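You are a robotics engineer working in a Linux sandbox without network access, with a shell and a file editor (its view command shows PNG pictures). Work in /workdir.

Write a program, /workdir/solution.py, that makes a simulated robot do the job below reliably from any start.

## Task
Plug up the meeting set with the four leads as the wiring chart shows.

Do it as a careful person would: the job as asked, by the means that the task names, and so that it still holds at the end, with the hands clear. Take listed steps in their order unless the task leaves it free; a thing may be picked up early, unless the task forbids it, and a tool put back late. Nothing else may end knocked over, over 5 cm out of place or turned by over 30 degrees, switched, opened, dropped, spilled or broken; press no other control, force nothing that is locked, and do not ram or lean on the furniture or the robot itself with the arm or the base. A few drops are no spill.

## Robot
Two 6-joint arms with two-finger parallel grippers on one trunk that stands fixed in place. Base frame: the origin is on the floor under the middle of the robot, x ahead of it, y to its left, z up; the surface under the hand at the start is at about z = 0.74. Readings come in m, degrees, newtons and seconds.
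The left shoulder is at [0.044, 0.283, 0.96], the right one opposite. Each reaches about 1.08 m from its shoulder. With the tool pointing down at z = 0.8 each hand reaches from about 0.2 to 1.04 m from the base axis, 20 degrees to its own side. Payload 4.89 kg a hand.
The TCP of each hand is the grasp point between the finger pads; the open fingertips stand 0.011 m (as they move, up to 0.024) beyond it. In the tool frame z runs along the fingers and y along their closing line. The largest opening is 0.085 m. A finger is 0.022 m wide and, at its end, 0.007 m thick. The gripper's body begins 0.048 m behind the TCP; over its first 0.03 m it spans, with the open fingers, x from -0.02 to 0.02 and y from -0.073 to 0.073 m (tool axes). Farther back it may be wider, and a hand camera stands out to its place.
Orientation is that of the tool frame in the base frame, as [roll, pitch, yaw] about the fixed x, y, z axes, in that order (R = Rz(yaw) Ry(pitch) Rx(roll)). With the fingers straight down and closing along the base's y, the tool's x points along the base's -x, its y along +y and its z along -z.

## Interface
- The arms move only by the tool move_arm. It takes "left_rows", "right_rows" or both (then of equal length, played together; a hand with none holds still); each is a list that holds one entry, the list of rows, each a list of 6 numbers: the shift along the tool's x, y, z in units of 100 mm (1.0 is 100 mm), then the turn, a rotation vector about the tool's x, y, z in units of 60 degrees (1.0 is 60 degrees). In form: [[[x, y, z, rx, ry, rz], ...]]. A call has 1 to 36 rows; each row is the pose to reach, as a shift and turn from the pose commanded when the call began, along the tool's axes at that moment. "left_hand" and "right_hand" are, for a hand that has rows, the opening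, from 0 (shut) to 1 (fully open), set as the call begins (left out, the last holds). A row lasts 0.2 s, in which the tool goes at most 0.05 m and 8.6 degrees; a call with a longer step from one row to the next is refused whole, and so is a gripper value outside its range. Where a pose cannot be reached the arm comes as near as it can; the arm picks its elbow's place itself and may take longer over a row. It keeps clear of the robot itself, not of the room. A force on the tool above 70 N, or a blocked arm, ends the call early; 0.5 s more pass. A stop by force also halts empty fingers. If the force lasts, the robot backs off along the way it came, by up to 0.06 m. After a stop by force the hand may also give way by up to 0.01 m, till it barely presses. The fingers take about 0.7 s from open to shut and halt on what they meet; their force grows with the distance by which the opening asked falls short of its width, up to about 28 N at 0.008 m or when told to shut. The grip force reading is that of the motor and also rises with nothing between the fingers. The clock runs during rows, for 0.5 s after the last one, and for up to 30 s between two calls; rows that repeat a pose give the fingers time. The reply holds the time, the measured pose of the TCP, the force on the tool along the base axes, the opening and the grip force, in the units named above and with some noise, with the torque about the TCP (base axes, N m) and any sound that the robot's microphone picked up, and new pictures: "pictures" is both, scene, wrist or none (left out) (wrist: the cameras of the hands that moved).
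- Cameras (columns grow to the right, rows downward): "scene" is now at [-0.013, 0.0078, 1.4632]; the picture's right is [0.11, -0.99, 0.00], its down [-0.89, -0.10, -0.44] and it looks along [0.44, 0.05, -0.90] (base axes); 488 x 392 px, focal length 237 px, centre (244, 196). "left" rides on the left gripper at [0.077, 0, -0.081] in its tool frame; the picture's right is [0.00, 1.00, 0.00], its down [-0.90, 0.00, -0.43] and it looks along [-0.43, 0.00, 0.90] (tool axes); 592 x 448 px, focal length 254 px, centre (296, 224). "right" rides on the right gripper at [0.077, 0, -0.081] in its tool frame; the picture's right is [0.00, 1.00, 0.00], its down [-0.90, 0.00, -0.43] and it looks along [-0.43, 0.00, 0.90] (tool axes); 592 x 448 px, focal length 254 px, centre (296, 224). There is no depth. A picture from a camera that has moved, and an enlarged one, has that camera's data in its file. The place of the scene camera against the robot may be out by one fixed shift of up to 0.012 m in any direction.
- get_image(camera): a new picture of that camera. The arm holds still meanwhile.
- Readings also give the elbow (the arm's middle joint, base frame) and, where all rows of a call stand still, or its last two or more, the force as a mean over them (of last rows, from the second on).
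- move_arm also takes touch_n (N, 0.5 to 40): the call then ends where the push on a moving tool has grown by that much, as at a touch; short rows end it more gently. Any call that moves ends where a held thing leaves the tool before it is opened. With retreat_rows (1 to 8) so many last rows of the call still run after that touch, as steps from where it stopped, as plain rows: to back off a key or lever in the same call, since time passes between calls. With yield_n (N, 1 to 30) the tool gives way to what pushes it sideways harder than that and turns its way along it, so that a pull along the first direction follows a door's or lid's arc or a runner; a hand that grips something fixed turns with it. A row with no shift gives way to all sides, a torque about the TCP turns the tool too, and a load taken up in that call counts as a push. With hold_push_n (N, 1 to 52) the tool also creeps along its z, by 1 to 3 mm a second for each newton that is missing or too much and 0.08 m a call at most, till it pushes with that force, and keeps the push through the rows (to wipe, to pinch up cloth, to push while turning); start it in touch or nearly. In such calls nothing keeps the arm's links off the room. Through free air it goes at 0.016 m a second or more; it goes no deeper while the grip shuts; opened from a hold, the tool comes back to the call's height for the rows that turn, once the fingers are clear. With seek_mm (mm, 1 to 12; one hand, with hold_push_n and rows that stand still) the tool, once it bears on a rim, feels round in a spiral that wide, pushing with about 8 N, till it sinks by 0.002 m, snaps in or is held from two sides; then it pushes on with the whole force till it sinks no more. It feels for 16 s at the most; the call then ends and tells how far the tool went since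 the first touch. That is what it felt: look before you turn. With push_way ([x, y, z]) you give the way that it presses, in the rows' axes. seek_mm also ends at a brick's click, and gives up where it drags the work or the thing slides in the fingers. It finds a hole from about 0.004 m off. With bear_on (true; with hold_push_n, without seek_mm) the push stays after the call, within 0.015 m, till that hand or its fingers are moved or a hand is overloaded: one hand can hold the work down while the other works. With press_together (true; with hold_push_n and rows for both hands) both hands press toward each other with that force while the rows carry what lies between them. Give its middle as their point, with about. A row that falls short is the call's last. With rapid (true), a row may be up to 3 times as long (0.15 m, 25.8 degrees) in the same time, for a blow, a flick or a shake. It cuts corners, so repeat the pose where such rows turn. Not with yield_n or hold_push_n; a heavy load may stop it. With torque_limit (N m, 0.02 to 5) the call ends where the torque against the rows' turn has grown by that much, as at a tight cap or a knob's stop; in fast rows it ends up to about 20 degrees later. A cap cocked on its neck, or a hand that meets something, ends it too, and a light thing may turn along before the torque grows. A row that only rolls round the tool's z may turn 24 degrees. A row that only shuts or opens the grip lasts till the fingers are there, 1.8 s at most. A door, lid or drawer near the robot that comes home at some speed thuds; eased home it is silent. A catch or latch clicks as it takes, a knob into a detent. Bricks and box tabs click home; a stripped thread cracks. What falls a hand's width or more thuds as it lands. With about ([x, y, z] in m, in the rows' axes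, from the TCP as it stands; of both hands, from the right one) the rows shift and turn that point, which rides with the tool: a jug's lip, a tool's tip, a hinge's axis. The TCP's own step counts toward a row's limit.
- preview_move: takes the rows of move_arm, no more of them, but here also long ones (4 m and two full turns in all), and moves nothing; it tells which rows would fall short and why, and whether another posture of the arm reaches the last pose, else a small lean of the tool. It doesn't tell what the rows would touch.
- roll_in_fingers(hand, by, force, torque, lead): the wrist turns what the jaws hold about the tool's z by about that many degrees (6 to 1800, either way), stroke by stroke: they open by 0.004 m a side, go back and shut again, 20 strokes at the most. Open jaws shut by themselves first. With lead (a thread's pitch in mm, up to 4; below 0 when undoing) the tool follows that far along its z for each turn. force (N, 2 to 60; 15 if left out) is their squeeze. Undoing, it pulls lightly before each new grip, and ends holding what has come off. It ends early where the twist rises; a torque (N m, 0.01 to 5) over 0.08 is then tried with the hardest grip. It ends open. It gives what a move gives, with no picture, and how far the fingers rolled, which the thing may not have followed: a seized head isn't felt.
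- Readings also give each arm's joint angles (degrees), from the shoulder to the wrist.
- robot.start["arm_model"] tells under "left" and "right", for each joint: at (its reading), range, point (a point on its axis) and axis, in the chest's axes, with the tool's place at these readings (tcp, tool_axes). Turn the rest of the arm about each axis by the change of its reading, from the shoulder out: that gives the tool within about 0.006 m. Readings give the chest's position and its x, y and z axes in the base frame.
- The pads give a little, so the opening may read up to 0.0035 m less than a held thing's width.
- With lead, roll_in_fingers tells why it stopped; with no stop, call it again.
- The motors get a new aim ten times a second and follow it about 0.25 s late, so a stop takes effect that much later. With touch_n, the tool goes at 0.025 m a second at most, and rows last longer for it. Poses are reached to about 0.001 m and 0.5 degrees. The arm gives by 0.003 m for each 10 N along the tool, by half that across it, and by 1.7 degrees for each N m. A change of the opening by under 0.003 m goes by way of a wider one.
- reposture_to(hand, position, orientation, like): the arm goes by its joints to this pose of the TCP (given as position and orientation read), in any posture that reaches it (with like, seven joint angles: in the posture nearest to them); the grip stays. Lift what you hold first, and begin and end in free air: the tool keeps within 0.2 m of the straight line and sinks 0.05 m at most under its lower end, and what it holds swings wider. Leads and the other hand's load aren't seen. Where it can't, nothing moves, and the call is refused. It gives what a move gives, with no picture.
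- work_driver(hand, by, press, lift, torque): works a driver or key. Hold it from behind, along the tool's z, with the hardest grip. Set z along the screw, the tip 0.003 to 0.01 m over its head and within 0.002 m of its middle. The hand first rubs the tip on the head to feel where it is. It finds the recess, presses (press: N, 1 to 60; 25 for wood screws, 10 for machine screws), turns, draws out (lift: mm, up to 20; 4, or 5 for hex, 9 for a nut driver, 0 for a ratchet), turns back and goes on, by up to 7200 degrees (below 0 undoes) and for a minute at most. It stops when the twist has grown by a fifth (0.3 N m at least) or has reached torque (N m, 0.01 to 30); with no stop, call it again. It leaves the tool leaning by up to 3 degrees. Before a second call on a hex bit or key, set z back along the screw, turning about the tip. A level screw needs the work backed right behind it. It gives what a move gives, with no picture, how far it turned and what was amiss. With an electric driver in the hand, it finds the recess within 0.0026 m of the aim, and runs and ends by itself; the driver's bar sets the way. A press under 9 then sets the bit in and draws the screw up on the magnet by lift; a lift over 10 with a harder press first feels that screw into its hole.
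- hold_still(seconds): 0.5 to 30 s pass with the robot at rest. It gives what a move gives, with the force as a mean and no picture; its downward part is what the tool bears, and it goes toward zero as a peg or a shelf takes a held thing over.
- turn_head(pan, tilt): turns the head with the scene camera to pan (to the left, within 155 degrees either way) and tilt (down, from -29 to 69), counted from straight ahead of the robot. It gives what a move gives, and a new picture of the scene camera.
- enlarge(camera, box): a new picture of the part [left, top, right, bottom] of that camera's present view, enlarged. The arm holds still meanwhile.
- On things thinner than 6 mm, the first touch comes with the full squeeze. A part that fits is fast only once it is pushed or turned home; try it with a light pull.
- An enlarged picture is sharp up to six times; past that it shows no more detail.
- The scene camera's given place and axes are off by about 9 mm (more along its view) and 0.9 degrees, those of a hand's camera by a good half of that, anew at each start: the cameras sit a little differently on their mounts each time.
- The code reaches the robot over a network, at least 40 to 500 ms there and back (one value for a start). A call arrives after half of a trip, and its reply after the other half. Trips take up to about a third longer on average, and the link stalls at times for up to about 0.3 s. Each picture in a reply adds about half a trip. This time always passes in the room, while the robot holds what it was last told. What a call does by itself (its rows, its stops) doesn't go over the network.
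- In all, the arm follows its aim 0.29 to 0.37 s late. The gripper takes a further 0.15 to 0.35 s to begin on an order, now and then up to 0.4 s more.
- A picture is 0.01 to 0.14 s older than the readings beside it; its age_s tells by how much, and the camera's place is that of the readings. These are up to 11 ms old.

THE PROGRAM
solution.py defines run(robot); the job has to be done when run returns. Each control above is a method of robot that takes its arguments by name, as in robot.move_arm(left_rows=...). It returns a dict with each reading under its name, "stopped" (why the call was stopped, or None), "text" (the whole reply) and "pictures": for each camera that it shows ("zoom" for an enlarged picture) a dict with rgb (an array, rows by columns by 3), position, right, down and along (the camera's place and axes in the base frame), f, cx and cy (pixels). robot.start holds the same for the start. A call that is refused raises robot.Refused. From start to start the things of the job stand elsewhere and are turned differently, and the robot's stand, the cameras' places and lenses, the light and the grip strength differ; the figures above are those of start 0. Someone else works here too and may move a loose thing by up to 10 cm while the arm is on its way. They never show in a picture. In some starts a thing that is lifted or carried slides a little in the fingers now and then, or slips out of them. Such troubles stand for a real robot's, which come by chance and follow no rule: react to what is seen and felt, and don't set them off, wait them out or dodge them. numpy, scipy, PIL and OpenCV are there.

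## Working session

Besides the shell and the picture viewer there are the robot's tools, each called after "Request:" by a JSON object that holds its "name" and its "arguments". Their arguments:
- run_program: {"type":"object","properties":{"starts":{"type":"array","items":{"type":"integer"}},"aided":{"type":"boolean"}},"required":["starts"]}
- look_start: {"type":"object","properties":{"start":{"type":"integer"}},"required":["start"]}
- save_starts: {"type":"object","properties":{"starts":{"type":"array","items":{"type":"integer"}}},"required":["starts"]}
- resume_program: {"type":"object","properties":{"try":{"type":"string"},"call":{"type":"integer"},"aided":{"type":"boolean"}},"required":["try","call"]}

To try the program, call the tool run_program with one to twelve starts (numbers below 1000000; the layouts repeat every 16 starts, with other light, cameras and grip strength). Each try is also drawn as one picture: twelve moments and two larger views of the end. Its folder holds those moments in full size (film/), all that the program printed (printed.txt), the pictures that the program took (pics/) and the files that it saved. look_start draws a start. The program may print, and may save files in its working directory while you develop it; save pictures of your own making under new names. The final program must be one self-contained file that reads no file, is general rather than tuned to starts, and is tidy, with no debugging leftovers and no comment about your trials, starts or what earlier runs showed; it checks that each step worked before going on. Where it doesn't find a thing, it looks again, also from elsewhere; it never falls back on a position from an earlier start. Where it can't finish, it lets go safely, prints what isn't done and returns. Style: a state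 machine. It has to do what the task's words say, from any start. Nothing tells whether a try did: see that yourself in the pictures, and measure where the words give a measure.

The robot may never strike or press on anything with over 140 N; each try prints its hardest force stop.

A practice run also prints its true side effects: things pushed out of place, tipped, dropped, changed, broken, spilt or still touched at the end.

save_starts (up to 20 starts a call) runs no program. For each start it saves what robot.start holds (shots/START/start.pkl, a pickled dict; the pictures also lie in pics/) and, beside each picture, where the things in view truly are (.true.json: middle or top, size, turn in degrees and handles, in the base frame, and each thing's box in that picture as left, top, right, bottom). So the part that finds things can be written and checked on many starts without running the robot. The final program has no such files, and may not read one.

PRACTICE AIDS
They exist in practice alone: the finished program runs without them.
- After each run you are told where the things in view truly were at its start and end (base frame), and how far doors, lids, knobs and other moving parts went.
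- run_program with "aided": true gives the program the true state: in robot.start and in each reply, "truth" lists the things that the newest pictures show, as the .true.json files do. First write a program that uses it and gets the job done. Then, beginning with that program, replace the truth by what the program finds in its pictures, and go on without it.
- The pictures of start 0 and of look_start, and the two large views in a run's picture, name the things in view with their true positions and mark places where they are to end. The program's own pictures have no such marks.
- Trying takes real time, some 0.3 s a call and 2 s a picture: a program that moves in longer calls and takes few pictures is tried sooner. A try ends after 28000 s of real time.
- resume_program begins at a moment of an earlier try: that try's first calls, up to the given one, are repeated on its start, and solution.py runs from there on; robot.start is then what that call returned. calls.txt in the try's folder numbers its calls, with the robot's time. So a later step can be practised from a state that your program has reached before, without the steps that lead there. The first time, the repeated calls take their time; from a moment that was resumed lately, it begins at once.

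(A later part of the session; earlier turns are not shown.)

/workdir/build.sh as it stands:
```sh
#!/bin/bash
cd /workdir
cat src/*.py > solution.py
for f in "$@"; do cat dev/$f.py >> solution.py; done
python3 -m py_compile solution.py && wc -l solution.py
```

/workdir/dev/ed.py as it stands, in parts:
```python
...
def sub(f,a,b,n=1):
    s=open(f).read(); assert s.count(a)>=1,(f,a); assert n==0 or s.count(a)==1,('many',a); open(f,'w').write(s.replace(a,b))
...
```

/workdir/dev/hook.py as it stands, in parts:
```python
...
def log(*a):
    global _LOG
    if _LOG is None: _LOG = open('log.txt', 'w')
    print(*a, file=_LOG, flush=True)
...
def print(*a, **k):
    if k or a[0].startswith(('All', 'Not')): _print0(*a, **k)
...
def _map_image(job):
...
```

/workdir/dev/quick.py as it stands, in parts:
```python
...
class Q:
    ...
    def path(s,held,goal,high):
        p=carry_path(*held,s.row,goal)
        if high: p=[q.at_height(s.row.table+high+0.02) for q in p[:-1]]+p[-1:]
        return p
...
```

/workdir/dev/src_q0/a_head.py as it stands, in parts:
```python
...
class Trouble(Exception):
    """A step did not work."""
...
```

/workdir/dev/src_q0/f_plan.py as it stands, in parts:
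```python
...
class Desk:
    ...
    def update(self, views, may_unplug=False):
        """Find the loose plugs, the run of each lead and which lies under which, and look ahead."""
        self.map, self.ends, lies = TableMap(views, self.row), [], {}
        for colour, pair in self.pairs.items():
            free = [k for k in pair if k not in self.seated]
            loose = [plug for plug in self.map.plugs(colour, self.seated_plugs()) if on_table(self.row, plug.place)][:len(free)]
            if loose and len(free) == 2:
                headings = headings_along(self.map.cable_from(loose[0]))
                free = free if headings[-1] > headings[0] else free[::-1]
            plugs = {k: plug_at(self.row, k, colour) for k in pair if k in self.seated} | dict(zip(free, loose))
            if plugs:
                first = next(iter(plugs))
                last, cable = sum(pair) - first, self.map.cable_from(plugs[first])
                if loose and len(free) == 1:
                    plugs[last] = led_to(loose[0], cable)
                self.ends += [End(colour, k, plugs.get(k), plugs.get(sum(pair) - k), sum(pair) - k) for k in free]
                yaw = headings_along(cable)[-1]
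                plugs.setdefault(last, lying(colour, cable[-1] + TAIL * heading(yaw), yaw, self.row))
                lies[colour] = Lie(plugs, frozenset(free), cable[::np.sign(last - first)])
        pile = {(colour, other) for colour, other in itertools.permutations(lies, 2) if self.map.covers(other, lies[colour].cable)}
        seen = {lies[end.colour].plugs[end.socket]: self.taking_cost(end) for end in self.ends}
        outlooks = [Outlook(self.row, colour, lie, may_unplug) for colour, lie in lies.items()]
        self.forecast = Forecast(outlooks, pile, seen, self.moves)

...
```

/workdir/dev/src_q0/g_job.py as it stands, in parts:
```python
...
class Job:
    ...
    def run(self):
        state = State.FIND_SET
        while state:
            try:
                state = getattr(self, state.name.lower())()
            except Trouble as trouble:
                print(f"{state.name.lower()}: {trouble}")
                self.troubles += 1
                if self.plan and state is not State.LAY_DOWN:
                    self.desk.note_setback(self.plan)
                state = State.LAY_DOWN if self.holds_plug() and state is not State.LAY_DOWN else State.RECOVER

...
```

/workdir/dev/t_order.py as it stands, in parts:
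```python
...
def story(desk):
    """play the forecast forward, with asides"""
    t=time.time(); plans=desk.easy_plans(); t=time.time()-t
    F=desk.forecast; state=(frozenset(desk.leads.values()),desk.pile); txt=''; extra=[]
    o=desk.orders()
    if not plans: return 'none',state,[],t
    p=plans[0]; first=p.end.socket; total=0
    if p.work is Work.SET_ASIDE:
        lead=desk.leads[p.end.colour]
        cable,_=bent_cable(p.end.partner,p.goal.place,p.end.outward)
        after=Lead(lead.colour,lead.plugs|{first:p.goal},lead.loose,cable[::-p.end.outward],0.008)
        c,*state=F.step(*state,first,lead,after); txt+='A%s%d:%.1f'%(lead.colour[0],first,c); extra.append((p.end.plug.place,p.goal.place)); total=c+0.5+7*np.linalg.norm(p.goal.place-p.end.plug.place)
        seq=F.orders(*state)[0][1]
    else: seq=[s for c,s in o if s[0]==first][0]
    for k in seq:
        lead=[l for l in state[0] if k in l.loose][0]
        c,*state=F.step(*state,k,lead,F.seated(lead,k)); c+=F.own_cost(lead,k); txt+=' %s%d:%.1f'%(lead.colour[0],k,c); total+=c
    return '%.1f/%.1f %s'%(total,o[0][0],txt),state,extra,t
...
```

```bash
cd /workdir && cat dev/hook.py && cat dev/brief.sh && cat dev/tally.sh && nproc && free -m && df -h /workdir | tail -1
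```

```text
# ======== development hook
import time as _time, traceback as _tb, pickle as _pk
np.set_printoptions(suppress=True, linewidth=200, precision=4)
_LOG = None
_J = {}
def log(*a):
    global _LOG
    if _LOG is None: _LOG = open('log.txt', 'w')
    print(*a, file=_LOG, flush=True)
_print0 = print
def print(*a, **k):
    if k or a[0].startswith(('All', 'Not')): _print0(*a, **k)
def _pl(p, row=None):
    if p is None: return 'None'
    row = row or _J['job'].row
    return '%s %s %s' % (p.colour, np.round(row.to_local(p.place) * 1000, 1), np.round(p.angles, 1))
def _save(view, tag, draw=None):
    im = np.ascontiguousarray(view.rgb[:, :, ::-1])
    if draw: draw(im)
    cv2.imwrite('v%04d_%s.jpg' % (_J['job'].rig.robot.n, tag), im, [cv2.IMWRITE_JPEG_QUALITY, 88])
_fit0 = fit_plug
def fit_plug(view, guess, spread, *a, **k):
    p, sh = _fit0(view, guess, spread, *a, **k)
    c = (p.place - guess.place) @ guess.axes
    log('      fit %s share %.2f  change %s %s' % (_pl(p), sh, np.round(c * 1000, 1), np.round(Rotation.from_matrix(guess.axes.T @ p.axes).as_rotvec(degrees=True), 1)))
    def draw(im):
        for u, v in view.project(p.to_base(outline_of(p, view, k.get('held', False))[0]))[::2]: cv2.circle(im, (int(u), int(v)), 1, (255, 0, 255), -1)
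        cv2.putText(im, '%d %s %.2f' % (_J['job'].rig.robot.n, _J['state'], sh), (4, 24), 0, 0.8, (0, 255, 255), 2)
    if _J['state'] != 'look_closely' or 0.2 < sh < 0.8: _save(view, _J['state'], draw)
    return p, sh
_ms0 = measure_socket
def measure_socket(view, row, near, *a, **k):
    r = _ms0(view, row, near, *a, **k)
    if _J['state'] == 'align': log('      socket', r and (np.round((r[0] - near) @ row.axes * 1000, 1), np.round(r[1] * 1000, 1)))
    return r
def _map_image(job):
    d = job.desk; tm = d.map
    im = np.zeros(tm.points.shape[:2] + (3,), np.uint8); best = np.zeros(im.shape[:2])
    for v in tm.views:
        px = v.project(tm.points); m = v.margin(px)
        im[m > best] = v.sample(v.rgb, px)[m > best]; best = np.maximum(best, m)
    im = np.ascontiguousarray(im[::-1, ::-1, ::-1])
    def P(p):
        c = (d.row.to_local(p)[:2] - tm.low) / tm.STEP
        return int(im.shape[1] - 1 - c[1]), int(im.shape[0] - 1 - c[0])
    for e in d.ends:
        if e.plug: cv2.arrowedLine(im, P(e.plug.place), P(e.plug.along(0.035)), (255, 255, 255), 1)
    pl = job.plan
    if pl and pl.work is not Work.FREE and hasattr(d.forecast, 'first_moves'):
        nx = next(m.after for _, m in d.forecast.first_moves(pl.end.socket) if (m.goal is pl.goal if pl.work is not Work.SEAT else not m.aside))
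        for p in nx.cable: cv2.circle(im, P(p), 1, (255, 255, 255), -1)
        for k in nx.loose: cv2.circle(im, P(nx.plugs[k].place), 7, (255, 255, 255), 1)
    if pl:
        if pl.work is Work.FREE:
            e = pl.end
            for p in tm.cable_from(e.partner or e.plug): cv2.circle(im, P(p), 1, (255, 0, 255), -1)
            cv2.arrowedLine(im, P(pl.grip.place), P(pl.path[-1].place), (255, 0, 255), 2, tipLength=0.1)
        else: cv2.arrowedLine(im, P(pl.end.plug.place), P(pl.goal.place), (255, 0, 255), 2, tipLength=0.1)
    cv2.putText(im, '%d %s %s' % (job.rig.robot.n, pl.work.name if pl else '-', pl.hand[0] if pl else ''), (4, im.shape[0] - 10), 0, 1.0, (0, 255, 255), 2)
    cv2.imwrite('map%04d.jpg' % job.rig.robot.n, im, [cv2.IMWRITE_JPEG_QUALITY, 88])
def _mv(d, m): return '%d' % m.socket + ('>(%d,%d)' % tuple(np.round(d.row.to_local(m.goal.place)[:2] * 1000)) if m.aside else '')
def _story(d):
    F = d.forecast; seen = {F.outlooks[[o.colour for o in F.outlooks].index(e.colour)].now.plugs[e.socket]: d.taking_cost(e) for e in d.ends}
    state = [0] * len(F.outlooks); out = []
    for _ in range(16):
        opts = []
        for a, o in enumerate(F.outlooks):
            for m in o.moves:
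                if m.before is o.lies[state[a]]:
                    own, *c = F.costs(o, m, seen); st = list(state); st[a] = o.lies.index(m.after)
                    cost = own + sum(x[state[F.outlooks.index(b)]] for x, b in zip(c, F.others(o)))
                    opts.append((cost + F.rest[tuple(st)], cost, st, m))
        if not opts or F.rest[tuple(state)] == 0: break
        _, cost, state, m = min(opts, key=lambda x: x[0]); out.append('%s:%.1f' % (_mv(d, m), cost))
    first = sorted((c, _mv(d, m), d.taking_cost(e)) for e in d.ends for k, (c, m) in enumerate(F.first_moves(e.socket)) if k == 0 or not m.aside)
    return '  story %s = %.1f  pile %s\n  first %s' % (' '.join(out), F.rest[(0,) * len(state)], sorted(a[0] + '<' + b[0] for a, b in F.pile), '  '.join('%s %.1f+%.1f' % (n, c, t) for c, n, t in first[:9]))
class _Spy:
    def __init__(self, robot):
        self.r = robot; self.n = 0; self.t = 0; self.truth = robot.start.get('truth')
    def __getattr__(self, name):
        f = getattr(self.r, name)
        if not callable(f) or name == 'Refused': return f
        def g(**k):
            rep = f(**k); self.n += 1; self.t = rep.get('t', self.t)
            if name == 'move_arm':
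                s = '    #%d t%.1f' % (self.n, self.t)
                for h in HANDS:
                    if h + '_rows' in k:
                        P = np.array(rep[h + '_position']); row = _J['job'].rows.get(h) or _J['job'].row
                        s += ' %s n%d %s %s F%s w%.1f g%.0f' % (h[0], len(k[h + '_rows'][0]), np.round((row.to_local(P) if row else P) * 1000, 1), rep[h + '_orientation'], np.round(rep.get(h + '_mean force', rep[h + '_ft_force']), 1), rep[h + '_gripper_width'] * 1000, rep[h + '_finger_force'])
                s += ' ' + ' '.join('%s=%.2f' % (a, b) for a, b in k.items() if not a.endswith('_rows') and a != 'pictures')
                for l in rep['text'].splitlines():
                    if l.startswith('heard') or 'reach' in l or 'seek' in l or 'felt' in l: s += ' | ' + l[:200]
                if rep['stopped']: s += ' | ' + ('touch' if 'as was asked' in rep['stopped'] else 'STOP ' + rep['stopped'][:130])
                log(s)
            elif name == 'preview_move':
                log('    #%d preview %s' % (self.n, rep['text'][:160].replace('\n', ' ') if 'fall short' in rep['text'] else 'ok'))
            else:
                log('    #%d %s %s' % (self.n, name, k.get('camera', '')), *[l for l in rep['text'].splitlines() if l.startswith('heard')])
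            if rep.get('truth') and name == 'enlarge' and _J['job'].plan:
                j = _J['job']
                for x in rep['truth']:
                    if x['name'] == j.plan.end.colour + ' plug':
                        log('      truth', np.round(j.row.to_local(x['centre']) * 1000), 'yaw', wrap(x['yaw'] + 90), 'tilt', x['tilt'], x['foot_top_z'])
            return rep
        return g
def _wrap(name):
    f = getattr(Job, name)
    def g(self):
        _J['state'] = name
        t = _time.process_time(); log('%s (t=%.0f)' % (name.upper(), self.rig.robot.t))
        if name == 'choose':
            log('  seated', sorted(self.desk.seated))
            for e in self.desk.ends: log('  end', e.socket, _pl(e.plug))
            if hasattr(self.desk.forecast, 'first_moves'): log(_story(self.desk))
            d = self.desk; _pk.dump(([(v.picture, self.rig.fault[c]) for v, c in zip(d.map.views, HANDS if self.looked_closely else ('scene', 'scene'))], (d.row.origin, d.row.yaw), d.wiring, d.seated, d.setbacks, dict(d.moves)), open('desk%04d.pkl' % self.rig.robot.n, 'wb'))
        try: r = f(self)
        except Trouble as e:
            log('  !! ', name, e)
            if name == 'choose': _map_image(self)
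            raise
        if name == 'choose':
            p = self.plan
            if p: log('  plan #%d' % self.rig.robot.n, p.work.name, p.end.socket, _pl(p.end.plug), p.hand, p.lean, 'yaw %.0f' % p.grip.yaw, 'run-up %.3f' % p.run_up if getattr(p, 'run_up', 0) else '')
            _map_image(self)
        if name == 'push' and r is State.RELEASE:
            pl = self.held_plug(); h = plug_at(self.socket_row, self.plan.end.socket, pl.colour)
            log('  HOME', self.plan.end.socket, pl.colour, 'misses', self.plan.misses, np.round((pl.along(0.02) - h.along(0.02)) * 1000, 1))
        if name == 'push' and r is State.ALIGN: log('  MISS', self.plan.end.socket)
        if name == 'calibrate':
            for h in self.rows: log('  ', h, self.rows[h], self.rig.fault[h])
        if name == 'finish': log('  END', self.desk and sorted(self.desk.seated), 'rounds', self.rounds, 'troubles', self.troubles, 'calls', self.rig.robot.n, 't %.0f' % self.rig.robot.t)
        if _time.process_time() - t > 4: log('  cpu %.1f' % (_time.process_time() - t))
        return r
    setattr(Job, name, g)
for _s in State: _wrap(_s.name.lower())
def run(robot):
    job = _J['job'] = Job(_Spy(robot))
    try: job.run()
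    except Exception: log(_tb.format_exc()); raise
#!/bin/bash
for d in "$@"; do echo "== $d: $(grep -E '^  plan|!!|MISS|  END|Traceback|Error|STOP|pop|thud' $d/log.txt | awk '
/^  plan/ {printf "%s%s%s%s ", ($3=="SEAT"?"":$3 ":"), substr($5,1,1), $4, ($0 ~ /run-up/ ? "^" : ""); next}
/!!/ {sub(/^ *!! */,""); printf "[%s] ", $0; next}
/MISS/ {printf "MISS "; next}
/END/ {printf "| %s", $0; next}
/pop/ {printf "POP(%s) ", $1; next}
/thud/ {printf "THUD(%s) ", $1; next}
{printf "{%s} ", substr($0,1,150)}')"; done
#!/bin/bash
for n in "$@"; do cat /workdir/dev/sim/$n/s*/result.txt | awk -v n=$n '{k++; ok+=($2=="ok"); r+=$6; t+=$8; f+=$10; a+=$12; p+=$14; c+=$18; clean+=($2=="ok"&&$10==0&&$14==0); if($2!="ok") bad=bad" "$1} END {printf "%s: %d/%d ok, clean %d, rounds %.1f troubles %.1f free %.2f aside %.2f pops %.2f cpu %.0f  failed:%s\n",n,ok,k,clean,r/k,t/k,f/k,a/k,p/k,c/k,bad}'; done
2
               total        used        free      shared  buff/cache   available
Mem:            3987         378        3299          13         562        3608
Swap:              0           0           0
/dev/vda        252G  8.0G   74G  10% /
```

```bash
cd /workdir && sed -n 312,332p src/f_plan.py && cat dev/ed.py && sed -n 1,40p dev/sim.py && grep -n "J=\|environ" dev/sim.py
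```

```text
        gap = (lie.plugs[other].place - home.place) @ self.row.axes
        drawn = np.interp(np.linalg.norm(gap), (0.19, 0.24), (0.0, 1.0))
        drawn = drawn if lie.plugs[other] is self.now.plugs[other] else round(drawn)
        landing = [0.5 * gap[0] - 0.037, 0.215 * np.sign(socket - other), gap[2]]
        x, y, _ = np.round(self.row.to_local(home.place) + gap + drawn * (landing - gap), 3)
        return self.laid(other, x, y, home, 0.008 + 0.014 * drawn)

    def awkwardness(self, move):
        """How troublesome a move is by the lead's own lie."""
        lie, place, other = move.before, move.plug.place, move.before.other(move.socket)
        gap = (lie.plugs[other].place - move.goal.place) @ self.row.axes[:, 1] * np.sign(move.socket - other)
        cost = 1.5 * (not on_table(self.row, place)) + UNPLUGGING * (move.socket not in lie.loose)
        if other not in lie.loose:
            cost += BLOCKED * shading(self.row, other, place, lie.doubt)
        if move.aside:
            return cost + 0.7 + 2.0 * np.linalg.norm(move.goal.place - place) + 15.0 * max(0.0, 0.085 - gap)
        return cost + (other in lie.loose) * np.interp(gap, (-0.03, 0.01, 0.05, 0.10, 0.27, 0.36), (7.0, 2.2, 0.6, 0.0, 0.0, 1.2))

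    def hindrance(self, plug, doubt):
        """For each lie, the chance that it is in the way of the fingers that take another lead's plug."""
        body, both = np.array([plug.along(-0.007), plug.along(0.007)]), np.hypot(doubt, self.doubts)
A,B,C,D,E,F,G=['/workdir/src/'+f for f in ('a_head.py','b_rig.py','c_set.py','d_plugs.py','e_chart.py','f_plan.py','g_job.py')]
def sub(f,a,b,n=1):
    s=open(f).read(); assert s.count(a)>=1,(f,a); assert n==0 or s.count(a)==1,('many',a); open(f,'w').write(s.replace(a,b))
def cut(f,a,z,b):
    s=open(f).read(); i=s.index(a); j=s.index(z,i) if z else len(s); open(f,'w').write(s[:i]+b+s[j:])
"""python3 dev/sim.py NAME SRCDIR seeds... : episodes in my own model"""
import os; os.environ['OMP_NUM_THREADS']=os.environ['OPENBLAS_NUM_THREADS']='1'
import sys,glob,time,shutil,signal; sys.path.insert(0,'/workdir/dev')
from fake import *
cv2.setNumThreads(1)
def episode(job):
    name,code,seed=job; d='/workdir/dev/sim/%s/s%d'%(name,seed); shutil.rmtree(d,ignore_errors=True); os.makedirs(d); os.chdir(d)
    t=time.process_time(); w=make(seed); g={'__name__':'__main__'}; exec(code,g); shortcuts(g,w); exec(open('/workdir/dev/hook.py').read(),g)
    g['_print0']=lambda *a,**k: k and print(*a,**k); g['_save']=lambda *a,**k: None
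    r=Fake(w,np.random.default_rng(seed+7),float(os.environ.get('SLIP',0.04))); err=''
    def late(*a): raise TimeoutError('late')
    signal.signal(signal.SIGALRM,late); signal.alarm(480)
    try: g['run'](r)
    except Exception as e: err=repr(e)
    signal.alarm(0)
    cv2.imwrite('end.jpg',w.top()); J=g['_J']['job']; txt=open('log.txt').read()
    s='%d %s home %d rounds %d troubles %d free %d aside %d pops %d slips %d cpu %.0f steps %d %s'%(seed,'ok' if len(w.seated)==8 else 'FAIL',len(w.seated),J.rounds,J.troubles,txt.count('\nPINCH'),txt.count(' SET_ASIDE '),txt.count('pop'),r.slips,time.process_time()-t,w.steps,err)
    open('result.txt','w').write(s+'\n')
    if len(w.seated)==8 and J.rounds<12 and not os.environ.get('KEEP'):
        for f in sorted(glob.glob('desk*.pkl')): os.remove(f)
    return s
if __name__=='__main__':
    from multiprocessing import Pool
    name,src=sys.argv[1:3]; code=''.join(open(f).read() for f in sorted(glob.glob(src+'/[a-z]_*.py')))
    seeds=[k for a in sys.argv[3:] for k in (range(*map(int,a.split(':'))) if ':' in a else [int(a)])]
    with Pool(int(os.environ.get('J',2)),maxtasksperchild=1) as p:
        for s in p.imap_unordered(episode,[(name,code,k) for k in seeds]): print(s,flush=True)
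2:import os; os.environ['OMP_NUM_THREADS']=os.environ['OPENBLAS_NUM_THREADS']='1'
10:    r=Fake(w,np.random.default_rng(seed+7),float(os.environ.get('SLIP',0.04))); err=''
16:    cv2.imwrite('end.jpg',w.top()); J=g['_J']['job']; txt=open('log.txt').read()
19:    if len(w.seated)==8 and J.rounds<12 and not os.environ.get('KEEP'):
26:    with Pool(int(os.environ.get('J',2)),maxtasksperchild=1) as p:
```

```bash
cd /workdir && python3 - <<'E'
import sys; sys.path.insert(0,'dev')
from ed import *
sub(F,"""        pile = {(colour, other) for""","""        if not lies:
            raise Trouble("no lead is to be seen")
        pile = {(colour, other) for""")
sub(G,"""            except Trouble as trouble:
                print(f"{state.name.lower()}: {trouble}")""","""            except (Trouble, ValueError, cv2.error) as trouble:
                print(f"{state.name.lower()}: {trouble}")""")
E
cat >> dev/hook.py <<'E'
E
python3 - <<'E'
p='/workdir/dev/hook.py'
s=open(p).read()
s=s.replace("""            if name == 'choose': _map_image(self)
            raise
""","""            if name == 'choose': _map_image(self)
            raise
        except Exception:
            log('  !!  NUMERIC', name); log(_tb.format_exc())
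            raise
""")
open(p,'w').write(s)
E
rm -rf dev/src_p4; cp -r src dev/src_p4; ./build.sh hook
(J=1 nohup python3 dev/sim.py p4 dev/src_p4 0:16 1000:1032 > dev/p4.out 2>&1 &) ; sleep 1; echo started
```

```text
1851 solution.py
started
```

Request:
{"name": "run_program", "arguments": {"starts": [89,88,65,91,68,51,53,54]}}

```text
start 89: the program ran to its end; ended at 508 s after 245 calls; force stops 0; side effects: none; picture: runs/032_start89/film.png
truly, at the start (base frame, m): blue lead middle [0.333, -0.098, 0.744]; blue plug middle [0.443, -0.075, 0.747], turned -101.0 degrees; blue plug middle [0.424, -0.163, 0.746], turned -102.0 degrees; yellow lead middle [0.383, 0.191, 0.743]; yellow plug middle [0.492, 0.168, 0.745], turned -125.0 degrees; yellow plug middle [0.439, 0.095, 0.745], turned -125.0 degrees; red lead middle [0.387, -0.347, 0.743]; red plug middle [0.481, -0.288, 0.745], turned -82.0 degrees; red plug middle [0.494, -0.378, 0.745], turned -82.0 degrees; green lead middle [0.408, -0.069, 0.743]; green plug middle [0.493, 0.002, 0.746], turned -74.0 degrees; green plug middle [0.518, -0.084, 0.746], turned -74.0 degrees; wiring chart middle [0.799, 0.002, 0.873], turned -81.0 degrees; grey travel mouse middle [0.61, -0.495, 0.751], turned -82.0 degrees; blue mailer left inner wall middle [0.443, -0.501, 0.741], turned to 0.0 degrees (shut 90.0, open 0.0); blue mailer left wall top middle [0.443, -0.535, 0.741], turned to 0.0 degrees (shut 90.0, open 0.0)
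truly, at the end (base frame, m): blue lead middle [0.445, 0.098, 0.76]; blue plug middle [0.536, 0.2, 0.772], turned -90.0 degrees; blue plug middle [0.537, -0.003, 0.772], turned -90.0 degrees; yellow lead middle [0.438, 0.022, 0.757]; yellow plug middle [0.534, 0.095, 0.773], turned -90.0 degrees; yellow plug middle [0.534, -0.051, 0.772], turned -90.0 degrees; red lead middle [0.437, -0.164, 0.755]; red plug middle [0.534, -0.099, 0.771], turned -90.0 degrees; red plug middle [0.535, -0.23, 0.772], turned -90.0 degrees; green lead middle [0.444, -0.244, 0.761]; green plug middle [0.534, -0.147, 0.772], turned -90.0 degrees; green plug middle [0.535, -0.343, 0.772], turned -90.0 degrees; blue mailer front wall middle [0.353, -0.7, 0.741], turned to 0.0 degrees (shut 90.0, open 0.0); blue mailer left front ear middle [0.354, -0.579, 0.741], turned to -0.0 degrees (shut 90.0, open 0.0); blue mailer right front ear middle [0.354, -0.821, 0.741], turned to -0.0 degrees (shut 90.0, open 0.0); blue mailer middle [0.443, -0.7, 0.741], turned -90.0 degrees
truly, parts that move: blue mailer left inner wall turns from 90 (shut) to 0 (open) degrees: 0 at the start, 0 to 0 on the way, 0 at the end; blue mailer left wall top turns from 90 (shut) to 0 (open) degrees: 0 at the start, 0 to 0 on the way, 0 at the end; blue mailer front wall turns from 90 (shut) to 0 (open) degrees: 0 at the start, 0 to 0 on the way, 0 at the end; blue mailer left front ear turns from 90 (shut) to 0 (open) degrees: -0 at the start, -0 to -0 on the way, -0 at the end; blue mailer right front ear turns from 90 (shut) to 0 (open) degrees: -0 at the start, -0 to -0 on the way, -0 at the end; blue mailer left outer wall turns from 90 (shut) to 0 (open) degrees: -0 at the start, -0 to -0 on the way, -0 at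 the end; blue mailer left back ear turns from 90 (shut) to 0 (open) degrees: 0 at the start, 0 to 0 on the way, 0 at the end
All eight plugs are home.

start 88: the program ran to its end; ended at 575 s after 248 calls; force stops 0; side effects: none; picture: runs/032_start88/film.png
truly, at the start (base frame, m): blue lead middle [0.463, -0.183, 0.744]; blue plug middle [0.551, -0.121, 0.746], turned -76.0 degrees; blue plug middle [0.573, -0.208, 0.746], turned -76.0 degrees; yellow lead middle [0.426, 0.11, 0.743]; yellow plug middle [0.505, 0.188, 0.745], turned -69.0 degrees; yellow plug middle [0.537, 0.104, 0.745], turned -69.0 degrees; red lead middle [0.457, -0.289, 0.743]; red plug middle [0.568, -0.298, 0.745], turned -119.0 degrees; red plug middle [0.525, -0.377, 0.745], turned -119.0 degrees; green lead middle [0.371, -0.098, 0.743]; green plug middle [0.472, -0.053, 0.746], turned -90.0 degrees; green plug middle [0.473, -0.143, 0.746], turned -90.0 degrees; grey travel mouse middle [0.66, -0.545, 0.751], turned -82.0 degrees; blue mailer left inner wall middle [0.493, -0.551, 0.741], turned to 0.0 degrees (shut 90.0, open 0.0); blue mailer left wall top middle [0.493, -0.585, 0.741], turned to 0.0 degrees (shut 90.0, open 0.0); blue mailer left back ear middle [0.582, -0.629, 0.741], turned to 0.0 degrees (shut 90.0, open 0.0)
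truly, at the end (base frame, m): blue lead middle [0.496, 0.052, 0.76]; blue plug middle [0.586, 0.15, 0.772], turned -90.0 degrees; blue plug middle [0.587, -0.053, 0.772], turned -90.0 degrees; yellow lead middle [0.488, -0.028, 0.756]; yellow plug middle [0.585, 0.045, 0.772], turned -90.0 degrees; yellow plug middle [0.585, -0.101, 0.772], turned -90.0 degrees; red lead middle [0.487, -0.214, 0.757]; red plug middle [0.584, -0.149, 0.772], turned -90.0 degrees; red plug middle [0.585, -0.28, 0.772], turned -90.0 degrees; green lead middle [0.494, -0.294, 0.761]; green plug middle [0.585, -0.197, 0.772], turned -90.0 degrees; green plug middle [0.585, -0.392, 0.772], turned -90.0 degrees; blue mailer front wall middle [0.403, -0.75, 0.741], turned to 0.0 degrees (shut 90.0, open 0.0); blue mailer left front ear middle [0.404, -0.629, 0.741], turned to -0.0 degrees (shut 90.0, open 0.0); blue mailer right front ear middle [0.404, -0.871, 0.741], turned to -0.0 degrees (shut 90.0, open 0.0); blue mailer middle [0.493, -0.75, 0.741], turned -90.0 degrees
truly, parts that move: blue mailer left inner wall turns from 90 (shut) to 0 (open) degrees: 0 at the start, 0 to 0 on the way, 0 at the end; blue mailer left wall top turns from 90 (shut) to 0 (open) degrees: 0 at the start, 0 to 0 on the way, 0 at the end; blue mailer left back ear turns from 90 (shut) to 0 (open) degrees: 0 at the start, 0 to 0 on the way, 0 at the end; blue mailer front wall turns from 90 (shut) to 0 (open) degrees: 0 at the start, 0 to 0 on the way, 0 at the end; blue mailer left front ear turns from 90 (shut) to 0 (open) degrees: -0 at the start, -0 to -0 on the way, -0 at the end; blue mailer left outer wall turns from 90 (shut) to 0 (open) degrees: -0 at the start, -0 to -0 on the way, -0 at the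 end; blue mailer right front ear turns from 90 (shut) to 0 (open) degrees: -0 at the start, -0 to -0 on the way, -0 at the end
All eight plugs are home.

start 65: the program ran to its end; ended at 542 s after 259 calls; force stops 0; side effects: none; picture: runs/032_start65/film.png
truly, at the start (base frame, m): blue lead middle [0.352, -0.047, 0.743]; blue plug middle [0.46, -0.019, 0.746], turned -99.0 degrees; blue plug middle [0.446, -0.108, 0.746], turned -99.0 degrees; yellow lead middle [0.319, 0.107, 0.743]; yellow plug middle [0.411, 0.167, 0.745], turned -81.0 degrees; yellow plug middle [0.426, 0.078, 0.745], turned -81.0 degrees; red lead middle [0.367, -0.311, 0.743]; red plug middle [0.467, -0.263, 0.745], turned -88.0 degrees; red plug middle [0.47, -0.353, 0.745], turned -88.0 degrees; green lead middle [0.27, -0.073, 0.744]; green plug middle [0.377, -0.044, 0.746], turned -99.0 degrees; green plug middle [0.363, -0.134, 0.746], turned -99.0 degrees; grey travel mouse middle [0.56, -0.545, 0.751], turned -82.0 degrees; blue mailer left inner wall middle [0.393, -0.551, 0.741], turned to 0.0 degrees (shut 90.0, open 0.0); blue mailer left wall top middle [0.393, -0.585, 0.741], turned to 0.0 degrees (shut 90.0, open 0.0); blue mailer left back ear middle [0.482, -0.629, 0.741], turned to 0.0 degrees (shut 90.0, open 0.0)
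truly, at the end (base frame, m): blue lead middle [0.396, 0.048, 0.755]; blue plug middle [0.486, 0.15, 0.772], turned -90.0 degrees; blue plug middle [0.487, -0.053, 0.772], turned -90.0 degrees; yellow lead middle [0.388, -0.028, 0.756]; yellow plug middle [0.484, 0.045, 0.772], turned -90.0 degrees; yellow plug middle [0.485, -0.101, 0.772], turned -90.0 degrees; red lead middle [0.398, -0.244, 0.76]; red plug middle [0.485, -0.149, 0.772], turned -90.0 degrees; red plug middle [0.485, -0.28, 0.772], turned -90.0 degrees; green lead middle [0.394, -0.287, 0.76]; green plug middle [0.484, -0.197, 0.772], turned -89.0 degrees; green plug middle [0.484, -0.392, 0.772], turned -92.0 degrees; blue mailer front wall middle [0.303, -0.75, 0.741], turned to 0.0 degrees (shut 90.0, open 0.0); blue mailer left front ear middle [0.304, -0.629, 0.741], turned to -0.0 degrees (shut 90.0, open 0.0); blue mailer middle [0.393, -0.75, 0.741], turned -90.0 degrees; blue mailer left outer wall middle [0.393, -0.62, 0.741], turned to -0.0 degrees (shut 90.0, open 0.0)
truly, parts that move: blue mailer left inner wall turns from 90 (shut) to 0 (open) degrees: 0 at the start, 0 to 0 on the way, 0 at the end; blue mailer left wall top turns from 90 (shut) to 0 (open) degrees: 0 at the start, 0 to 0 on the way, 0 at the end; blue mailer left back ear turns from 90 (shut) to 0 (open) degrees: 0 at the start, 0 to 0 on the way, 0 at the end; blue mailer front wall turns from 90 (shut) to 0 (open) degrees: 0 at the start, 0 to 0 on the way, 0 at the end; blue mailer left front ear turns from 90 (shut) to 0 (open) degrees: -0 at the start, -0 to -0 on the way, -0 at the end; blue mailer left outer wall turns from 90 (shut) to 0 (open) degrees: -0 at the start, -0 to -0 on the way, -0 at the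 end; blue mailer left lid wing turns from 90 (shut) to 0 (open) degrees: 0 at the start, 0 to 0 on the way, 0 at the end
All eight plugs are home.

start 91: the program ran to its end; ended at 600 s after 251 calls; force stops 0; side effects: none; picture: runs/032_start91/film.png
truly, at the start (base frame, m): blue lead middle [0.35, -0.011, 0.743]; blue plug middle [0.451, 0.038, 0.746], turned -87.0 degrees; blue plug middle [0.456, -0.051, 0.746], turned -88.0 degrees; yellow lead middle [0.319, 0.139, 0.743]; yellow plug middle [0.416, 0.191, 0.745], turned -86.0 degrees; yellow plug middle [0.423, 0.101, 0.745], turned -86.0 degrees; red lead middle [0.315, -0.158, 0.743]; red plug middle [0.425, -0.163, 0.745], turned -117.0 degrees; red plug middle [0.385, -0.244, 0.745], turned -116.0 degrees; green lead middle [0.287, -0.034, 0.744]; green plug middle [0.392, -0.003, 0.746], turned -99.0 degrees; green plug middle [0.381, -0.095, 0.746], turned -97.0 degrees; wiring chart middle [0.789, -0.123, 0.873], turned -91.0 degrees; grey travel mouse middle [0.56, -0.495, 0.751], turned -82.0 degrees; desk power switch middle [0.953, -0.031, 0.972], turned to 8.0 degrees (shut -8.0, open 8.0); blue mailer left inner wall middle [0.393, -0.501, 0.741], turned to 0.0 degrees (shut 90.0, open 0.0)
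truly, at the end (base frame, m): blue lead middle [0.396, 0.098, 0.756]; blue plug middle [0.487, 0.2, 0.772], turned -90.0 degrees; blue plug middle [0.486, -0.003, 0.772], turned -90.0 degrees; yellow lead middle [0.388, 0.022, 0.757]; yellow plug middle [0.484, -0.051, 0.772], turned -90.0 degrees; red lead middle [0.387, -0.165, 0.757]; red plug middle [0.484, -0.099, 0.772], turned -90.0 degrees; red plug middle [0.485, -0.23, 0.772], turned -90.0 degrees; green lead middle [0.393, -0.244, 0.76]; green plug middle [0.485, -0.147, 0.772], turned -90.0 degrees; green plug middle [0.484, -0.343, 0.772], turned -91.0 degrees; blue mailer front wall middle [0.302, -0.7, 0.741], turned to 0.0 degrees (shut 90.0, open 0.0); blue mailer middle [0.393, -0.7, 0.741], turned -90.0 degrees; blue mailer left front ear middle [0.303, -0.579, 0.741], turned to -0.0 degrees (shut 90.0, open 0.0); blue mailer right front ear middle [0.303, -0.821, 0.741], turned to -0.0 degrees (shut 90.0, open 0.0); blue mailer left outer wall middle [0.393, -0.57, 0.741], turned to -0.0 degrees (shut 90.0, open 0.0)
truly, parts that move: desk power switch turns from -8 (shut) to 8 (open) degrees: 8 at the start, 8 to 8 on the way, 8 at the end; blue mailer left inner wall turns from 90 (shut) to 0 (open) degrees: 0 at the start, 0 to 0 on the way, 0 at the end; blue mailer front wall turns from 90 (shut) to 0 (open) degrees: 0 at the start, 0 to 0 on the way, 0 at the end; blue mailer left front ear turns from 90 (shut) to 0 (open) degrees: -0 at the start, -0 to -0 on the way, -0 at the end; blue mailer right front ear turns from 90 (shut) to 0 (open) degrees: -0 at the start, -0 to -0 on the way, -0 at the end; blue mailer left outer wall turns from 90 (shut) to 0 (open) degrees: -0 at the start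, -0 to -0 on the way, -0 at the end; blue mailer left wall top turns from 90 (shut) to 0 (open) degrees: 0 at the start, 0 to 0 on the way, 0 at the end; blue mailer back wall turns from 90 (shut) to 0 (open) degrees: -0 at the start, -0 to -0 on the way, -0 at the end
All eight plugs are home.

start 68: the program ran to its end; ended at 563 s after 314 calls; force stops 0; side effects: none; picture: runs/032_start68/film.png
truly, at the start (base frame, m): blue lead middle [0.415, 0.112, 0.743]; blue plug middle [0.524, 0.145, 0.746], turned -97.0 degrees; blue plug middle [0.51, 0.056, 0.746], turned -94.0 degrees; yellow lead middle [0.358, 0.124, 0.744]; yellow plug middle [0.442, 0.193, 0.745], turned -78.0 degrees; yellow plug middle [0.47, 0.105, 0.746], turned -75.0 degrees; red lead middle [0.364, -0.091, 0.743]; red plug middle [0.467, -0.048, 0.745], turned -92.0 degrees; red plug middle [0.464, -0.138, 0.745], turned -91.0 degrees; green lead middle [0.348, -0.034, 0.744]; green plug middle [0.454, -0.002, 0.746], turned -97.0 degrees; green plug middle [0.442, -0.092, 0.746], turned -97.0 degrees; wiring chart middle [0.786, 0.067, 0.873], turned -85.0 degrees; grey travel mouse middle [0.61, -0.395, 0.751], turned -82.0 degrees; blue mailer left inner wall middle [0.443, -0.401, 0.741], turned to 0.0 degrees (shut 90.0, open 0.0); blue mailer left wall top middle [0.443, -0.435, 0.741], turned to 0.0 degrees (shut 90.0, open 0.0)
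truly, at the end (base frame, m): blue lead middle [0.445, 0.198, 0.759]; blue plug middle [0.537, 0.3, 0.772], turned -90.0 degrees; blue plug middle [0.537, 0.097, 0.772], turned -90.0 degrees; yellow lead middle [0.438, 0.121, 0.756]; yellow plug middle [0.535, 0.195, 0.772], turned -90.0 degrees; yellow plug middle [0.535, 0.049, 0.772], turned -90.0 degrees; red lead middle [0.437, -0.063, 0.757]; red plug middle [0.534, 0.001, 0.772], turned -90.0 degrees; red plug middle [0.534, -0.13, 0.772], turned -90.0 degrees; green lead middle [0.444, -0.145, 0.758]; green plug middle [0.534, -0.047, 0.772], turned -90.0 degrees; green plug middle [0.534, -0.243, 0.772], turned -90.0 degrees; blue mailer right front ear middle [0.353, -0.721, 0.741], turned to -0.0 degrees (shut 90.0, open 0.0); blue mailer front wall middle [0.352, -0.6, 0.741], turned to 0.0 degrees (shut 90.0, open 0.0); blue mailer right outer wall middle [0.443, -0.73, 0.741], turned to -0.0 degrees (shut 90.0, open 0.0); blue mailer right wall top middle [0.443, -0.765, 0.741], turned to 0.0 degrees (shut 90.0, open 0.0)
truly, parts that move: blue mailer left inner wall turns from 90 (shut) to 0 (open) degrees: 0 at the start, 0 to 0 on the way, 0 at the end; blue mailer left wall top turns from 90 (shut) to 0 (open) degrees: 0 at the start, 0 to 0 on the way, 0 at the end; blue mailer right front ear turns from 90 (shut) to 0 (open) degrees: -0 at the start, -0 to -0 on the way, -0 at the end; blue mailer front wall turns from 90 (shut) to 0 (open) degrees: 0 at the start, 0 to 0 on the way, 0 at the end; blue mailer right outer wall turns from 90 (shut) to 0 (open) degrees: -0 at the start, -0 to -0 on the way, -0 at the end; blue mailer right wall top turns from 90 (shut) to 0 (open) degrees: 0 at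 the start, 0 to 0 on the way, 0 at the end; blue mailer left front ear turns from 90 (shut) to 0 (open) degrees: -0 at the start, -0 to -0 on the way, -0 at the end; blue mailer back wall turns from 90 (shut) to 0 (open) degrees: -0 at the start, -0 to -0 on the way, -0 at the end
All eight plugs are home.

start 51: the program ran to its end; ended at 429 s after 236 calls; force stops 0; side effects: none; picture: runs/032_start51/film.png
truly, at the start (base frame, m): blue lead middle [0.462, 0.025, 0.743]; blue plug middle [0.554, 0.089, 0.746], turned -79.0 degrees; blue plug middle [0.572, 0.001, 0.746], turned -79.0 degrees; yellow lead middle [0.45, 0.201, 0.743]; yellow plug middle [0.555, 0.235, 0.745], turned -96.0 degrees; yellow plug middle [0.546, 0.145, 0.745], turned -96.0 degrees; red lead middle [0.454, -0.262, 0.743]; red plug middle [0.564, -0.253, 0.745], turned -109.0 degrees; red plug middle [0.535, -0.338, 0.745], turned -109.0 degrees; green lead middle [0.46, -0.119, 0.743]; green plug middle [0.561, -0.074, 0.746], turned -90.0 degrees; green plug middle [0.562, -0.164, 0.746], turned -90.0 degrees; grey travel mouse middle [0.71, -0.445, 0.751], turned -82.0 degrees; blue mailer left inner wall middle [0.543, -0.451, 0.741], turned to 0.0 degrees (shut 90.0, open 0.0); blue mailer left wall top middle [0.543, -0.485, 0.741], turned to 0.0 degrees (shut 90.0, open 0.0); wiring chart middle [0.884, 0.066, 0.873], turned -100.0 degrees
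truly, at the end (base frame, m): blue lead middle [0.545, 0.148, 0.76]; blue plug middle [0.637, 0.25, 0.772], turned -90.0 degrees; blue plug middle [0.637, 0.047, 0.772], turned -90.0 degrees; yellow lead middle [0.538, 0.071, 0.757]; yellow plug middle [0.634, -0.001, 0.772], turned -90.0 degrees; red lead middle [0.537, -0.114, 0.757]; red plug middle [0.634, -0.18, 0.772], turned -90.0 degrees; green lead middle [0.544, -0.195, 0.76]; green plug middle [0.634, -0.097, 0.772], turned -90.0 degrees; green plug middle [0.634, -0.293, 0.772], turned -90.0 degrees; blue mailer front wall middle [0.452, -0.65, 0.741], turned to 0.0 degrees (shut 90.0, open 0.0); blue mailer right front ear middle [0.453, -0.771, 0.741], turned to -0.0 degrees (shut 90.0, open 0.0); blue mailer left front ear middle [0.453, -0.529, 0.741], turned to -0.0 degrees (shut 90.0, open 0.0); blue mailer middle [0.543, -0.65, 0.741], turned -90.0 degrees; blue mailer right outer wall middle [0.543, -0.78, 0.741], turned to -0.0 degrees (shut 90.0, open 0.0)
truly, parts that move: blue mailer left inner wall turns from 90 (shut) to 0 (open) degrees: 0 at the start, 0 to 0 on the way, 0 at the end; blue mailer left wall top turns from 90 (shut) to 0 (open) degrees: 0 at the start, 0 to 0 on the way, 0 at the end; blue mailer front wall turns from 90 (shut) to 0 (open) degrees: 0 at the start, 0 to 0 on the way, 0 at the end; blue mailer right front ear turns from 90 (shut) to 0 (open) degrees: -0 at the start, -0 to -0 on the way, -0 at the end; blue mailer left front ear turns from 90 (shut) to 0 (open) degrees: -0 at the start, -0 to -0 on the way, -0 at the end; blue mailer left outer wall turns from 90 (shut) to 0 (open) degrees: -0 at the start, -0 to -0 on the way, -0 at the end; blue mailer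 left back ear turns from 90 (shut) to 0 (open) degrees: 0 at the start, 0 to 0 on the way, 0 at the end; blue mailer right outer wall turns from 90 (shut) to 0 (open) degrees: -0 at the start, -0 to -0 on the way, -0 at the end
All eight plugs are home.

start 53: the program ran to its end; ended at 432 s after 232 calls; force stops 0; side effects: none; picture: runs/032_start53/film.png
truly, at the start (base frame, m): blue lead middle [0.449, 0.208, 0.743]; blue plug middle [0.559, 0.228, 0.746], turned -103.0 degrees; blue plug middle [0.539, 0.141, 0.746], turned -103.0 degrees; yellow lead middle [0.407, 0.288, 0.744]; yellow plug middle [0.517, 0.293, 0.745], turned -111.0 degrees; yellow plug middle [0.484, 0.209, 0.746], turned -111.0 degrees; red lead middle [0.419, -0.281, 0.743]; red plug middle [0.495, -0.201, 0.745], turned -67.0 degrees; red plug middle [0.53, -0.284, 0.745], turned -67.0 degrees; green lead middle [0.466, -0.001, 0.743]; green plug middle [0.575, 0.017, 0.746], turned -105.0 degrees; green plug middle [0.552, -0.07, 0.746], turned -105.0 degrees; grey travel mouse middle [0.66, -0.395, 0.751], turned -82.0 degrees; wiring chart middle [0.871, -0.071, 0.873], turned -82.0 degrees; blue mailer left inner wall middle [0.493, -0.401, 0.741], turned to 0.0 degrees (shut 90.0, open 0.0); blue mailer left lid wing middle [0.673, -0.49, 0.741], turned to 0.0 degrees (shut 90.0, open 0.0)
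truly, at the end (base frame, m): blue lead middle [0.496, 0.198, 0.757]; blue plug middle [0.587, 0.3, 0.772], turned -90.0 degrees; blue plug middle [0.586, 0.097, 0.772], turned -90.0 degrees; yellow lead middle [0.488, 0.122, 0.757]; yellow plug middle [0.584, 0.195, 0.772], turned -90.0 degrees; yellow plug middle [0.584, 0.049, 0.772], turned -90.0 degrees; red lead middle [0.487, -0.064, 0.757]; red plug middle [0.584, 0.001, 0.772], turned -90.0 degrees; red plug middle [0.584, -0.13, 0.772], turned -90.0 degrees; green lead middle [0.494, -0.145, 0.759]; green plug middle [0.584, -0.047, 0.772], turned -89.0 degrees; green plug middle [0.584, -0.243, 0.772], turned -91.0 degrees; blue mailer right front ear middle [0.403, -0.721, 0.741], turned to -0.0 degrees (shut 90.0, open 0.0); blue mailer front wall middle [0.402, -0.6, 0.741], turned to 0.0 degrees (shut 90.0, open 0.0); blue mailer right outer wall middle [0.493, -0.73, 0.741], turned to -0.0 degrees (shut 90.0, open 0.0); blue mailer right wall top middle [0.493, -0.765, 0.741], turned to 0.0 degrees (shut 90.0, open 0.0)
truly, parts that move: blue mailer left inner wall turns from 90 (shut) to 0 (open) degrees: 0 at the start, 0 to 0 on the way, 0 at the end; blue mailer left lid wing turns from 90 (shut) to 0 (open) degrees: 0 at the start, 0 to 0 on the way, 0 at the end; blue mailer front wall turns from 90 (shut) to 0 (open) degrees: 0 at the start, 0 to 0 on the way, 0 at the end; blue mailer right outer wall turns from 90 (shut) to 0 (open) degrees: -0 at the start, -0 to -0 on the way, -0 at the end; blue mailer right inner wall turns from 90 (shut) to 0 (open) degrees: 0 at the start, 0 to 0 on the way, 0 at the end; blue mailer left front ear turns from 90 (shut) to 0 (open) degrees: -0 at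 the start, -0 to -0 on the way, -0 at the end; blue mailer left wall top turns from 90 (shut) to 0 (open) degrees: 0 at the start, 0 to 0 on the way, 0 at the end; blue mailer left outer wall turns from 90 (shut) to 0 (open) degrees: -0 at the start, -0 to -0 on the way, -0 at the end
All eight plugs are home.

start 54: the program ran to its end; ended at 419 s after 212 calls; force stops 0; side effects: none; picture: runs/032_start54/film.png
truly, at the start (base frame, m): blue lead middle [0.351, 0.03, 0.743]; blue plug middle [0.42, 0.118, 0.746], turned -62.0 degrees; blue plug middle [0.463, 0.039, 0.746], turned -63.0 degrees; yellow lead middle [0.366, 0.301, 0.742]; yellow plug middle [0.473, 0.275, 0.745], turned -127.0 degrees; yellow plug middle [0.419, 0.203, 0.745], turned -127.0 degrees; red lead middle [0.409, -0.221, 0.743]; red plug middle [0.519, -0.204, 0.745], turned -105.0 degrees; red plug middle [0.496, -0.291, 0.745], turned -105.0 degrees; green lead middle [0.366, -0.082, 0.743]; green plug middle [0.473, -0.078, 0.746], turned -111.0 degrees; green plug middle [0.449, -0.151, 0.746], turned -108.0 degrees; grey travel mouse middle [0.61, -0.445, 0.751], turned -82.0 degrees; blue mailer left inner wall middle [0.443, -0.451, 0.741], turned to 0.0 degrees (shut 90.0, open 0.0); blue mailer left back ear middle [0.532, -0.529, 0.741], turned to 0.0 degrees (shut 90.0, open 0.0); blue mailer left lid wing middle [0.623, -0.539, 0.741], turned to 0.0 degrees (shut 90.0, open 0.0)
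truly, at the end (base frame, m): blue lead middle [0.445, 0.148, 0.76]; blue plug middle [0.536, 0.25, 0.772], turned -90.0 degrees; blue plug middle [0.536, 0.047, 0.772], turned -90.0 degrees; yellow lead middle [0.438, 0.072, 0.757]; yellow plug middle [0.534, 0.145, 0.772], turned -90.0 degrees; yellow plug middle [0.534, -0.001, 0.772], turned -90.0 degrees; red lead middle [0.437, -0.114, 0.757]; red plug middle [0.535, -0.049, 0.772], turned -90.0 degrees; red plug middle [0.535, -0.18, 0.772], turned -90.0 degrees; green lead middle [0.444, -0.194, 0.757]; green plug middle [0.534, -0.097, 0.772], turned -89.0 degrees; green plug middle [0.535, -0.293, 0.772], turned -90.0 degrees; blue mailer front wall middle [0.353, -0.65, 0.741], turned to 0.0 degrees (shut 90.0, open 0.0); blue mailer right front ear middle [0.354, -0.771, 0.741], turned to -0.0 degrees (shut 90.0, open 0.0); blue mailer middle [0.443, -0.65, 0.741], turned -90.0 degrees; blue mailer left front ear middle [0.354, -0.529, 0.741], turned to -0.0 degrees (shut 90.0, open 0.0)
truly, parts that move: blue mailer left inner wall turns from 90 (shut) to 0 (open) degrees: 0 at the start, 0 to 0 on the way, 0 at the end; blue mailer left back ear turns from 90 (shut) to 0 (open) degrees: 0 at the start, 0 to 0 on the way, 0 at the end; blue mailer left lid wing turns from 90 (shut) to 0 (open) degrees: 0 at the start, 0 to 0 on the way, 0 at the end; blue mailer front wall turns from 90 (shut) to 0 (open) degrees: 0 at the start, 0 to 0 on the way, 0 at the end; blue mailer left front ear turns from 90 (shut) to 0 (open) degrees: -0 at the start, -0 to -0 on the way, -0 at the end; blue mailer right outer wall turns from 90 (shut) to 0 (open) degrees: -0 at the start, -0 to -0 on the way, -0 at the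 end; blue mailer left outer wall turns from 90 (shut) to 0 (open) degrees: -0 at the start, -0 to -0 on the way, -0 at the end; blue mailer back wall turns from 90 (shut) to 0 (open) degrees: -0 at the start, -0 to -0 on the way, -0 at the end
All eight plugs are home.
```

```bash
cd /workdir && dev/brief.sh runs/032_* | sed 's/{[^}]*}//g; s/SET_ASIDE:/~/g'; cat dev/p4.out
```

```text
== runs/032_start51: b2 y3 ~y1 b0 y1 ~g7 g5 r4 ~r6 g7 r6 |   END [0, 1, 2, 3, 4, 5, 6, 7] rounds 11 troubles 0 calls 236 t 429
== runs/032_start53: ~g7 g5 r4 ~r6 g7 r6 y3 ~y1 b0 y1 b2^ |   END [0, 1, 2, 3, 4, 5, 6, 7] rounds 11 troubles 0 calls 232 t 432
== runs/032_start54: g5 r4 ~r6 g7 r6 ~b0 y3 y1 b2^ b0 |   END [0, 1, 2, 3, 4, 5, 6, 7] rounds 10 troubles 0 calls 212 t 419
== runs/032_start65: ~g7 g5 g7 ~r6 ~b0 b2 y3 ~y1 b0 y1 THUD(#193) [carry stopped in row 10 (left hand): the held thing left the tool; the commanded pose is now the measured one] y1 r4 r6 |   END [0, 1, 2, 3, 4, 5, 6, 7] rounds 13 troubles 1 calls 259 t 541
== runs/032_start68: g5 ~y3 b0 b2 y3 y1^ FREE:g7 g7  [carry stopped in row 11 (right hand): the held thing left the tool; the commanded pose is now the measured one] g7 FREE:r4 r4 r6^ [inspect another lead is in the fingers' way] FREE:r6 r6^ |   END [0, 1, 2, 3, 4, 5, 6, 7] rounds 14 troubles 2 calls 314 t 563
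== runs/032_start88: ~y3 ~y1 b0 ~b2 ~g7 r4 r6 g7 g5 y3 b2 y1 |   END [0, 1, 2, 3, 4, 5, 6, 7] rounds 12 troubles 0 calls 248 t 575
== runs/032_start89: ~y3 ~y1 b0 ~b2 r4 r6 g7 g5 y3  [carry stopped in row 10 (left hand): the held thing left the tool; the commanded pose is now the measured one] y3 b2 y1 |   END [0, 1, 2, 3, 4, 5, 6, 7] rounds 12 troubles 1 calls 245 t 508
== runs/032_start91: ~r4 g7 g5 [align the plug has moved too far in the fingers] g5 ~b0 r6^ r4 b2 y3 ~y1 b0 y1 |   END [0, 1, 2, 3, 4, 5, 6, 7] rounds 12 troubles 1 calls 251 t 599
0 ok home 8 rounds 12 troubles 1 free 0 aside 3 pops 0 slips 1 cpu 86 steps 32327 
1 ok home 8 rounds 10 troubles 0 free 0 aside 2 pops 0 slips 0 cpu 79 steps 27174 
2 ok home 8 rounds 11 troubles 1 free 0 aside 3 pops 0 slips 1 cpu 63 steps 33484 
3 ok home 8 rounds 11 troubles 0 free 0 aside 3 pops 0 slips 0 cpu 54 steps 30002 
4 ok home 8 rounds 13 troubles 3 free 1 aside 1 pops 0 slips 1 cpu 77 steps 31147 
5 ok home 8 rounds 12 troubles 1 free 0 aside 3 pops 0 slips 1 cpu 72 steps 31905 
6 ok home 8 rounds 13 troubles 2 free 0 aside 3 pops 0 slips 0 cpu 77 steps 32472 
7 ok home 8 rounds 11 troubles 0 free 0 aside 3 pops 0 slips 0 cpu 64 steps 29965 
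8 ok home 8 rounds 15 troubles 2 free 0 aside 4 pops 1 slips 0 cpu 151 steps 47986 
9 ok home 8 rounds 13 troubles 1 free 0 aside 4 pops 0 slips 1 cpu 93 steps 38717 
10 ok home 8 rounds 11 troubles 1 free 0 aside 2 pops 0 slips 1 cpu 72 steps 29752 
11 ok home 8 rounds 9 troubles 0 free 0 aside 1 pops 0 slips 0 cpu 73 steps 25323 
12 ok home 8 rounds 13 troubles 0 free 2 aside 3 pops 0 slips 0 cpu 108 steps 36087 
13 ok home 8 rounds 8 troubles 0 free 0 aside 0 pops 0 slips 0 cpu 54 steps 22815 
```

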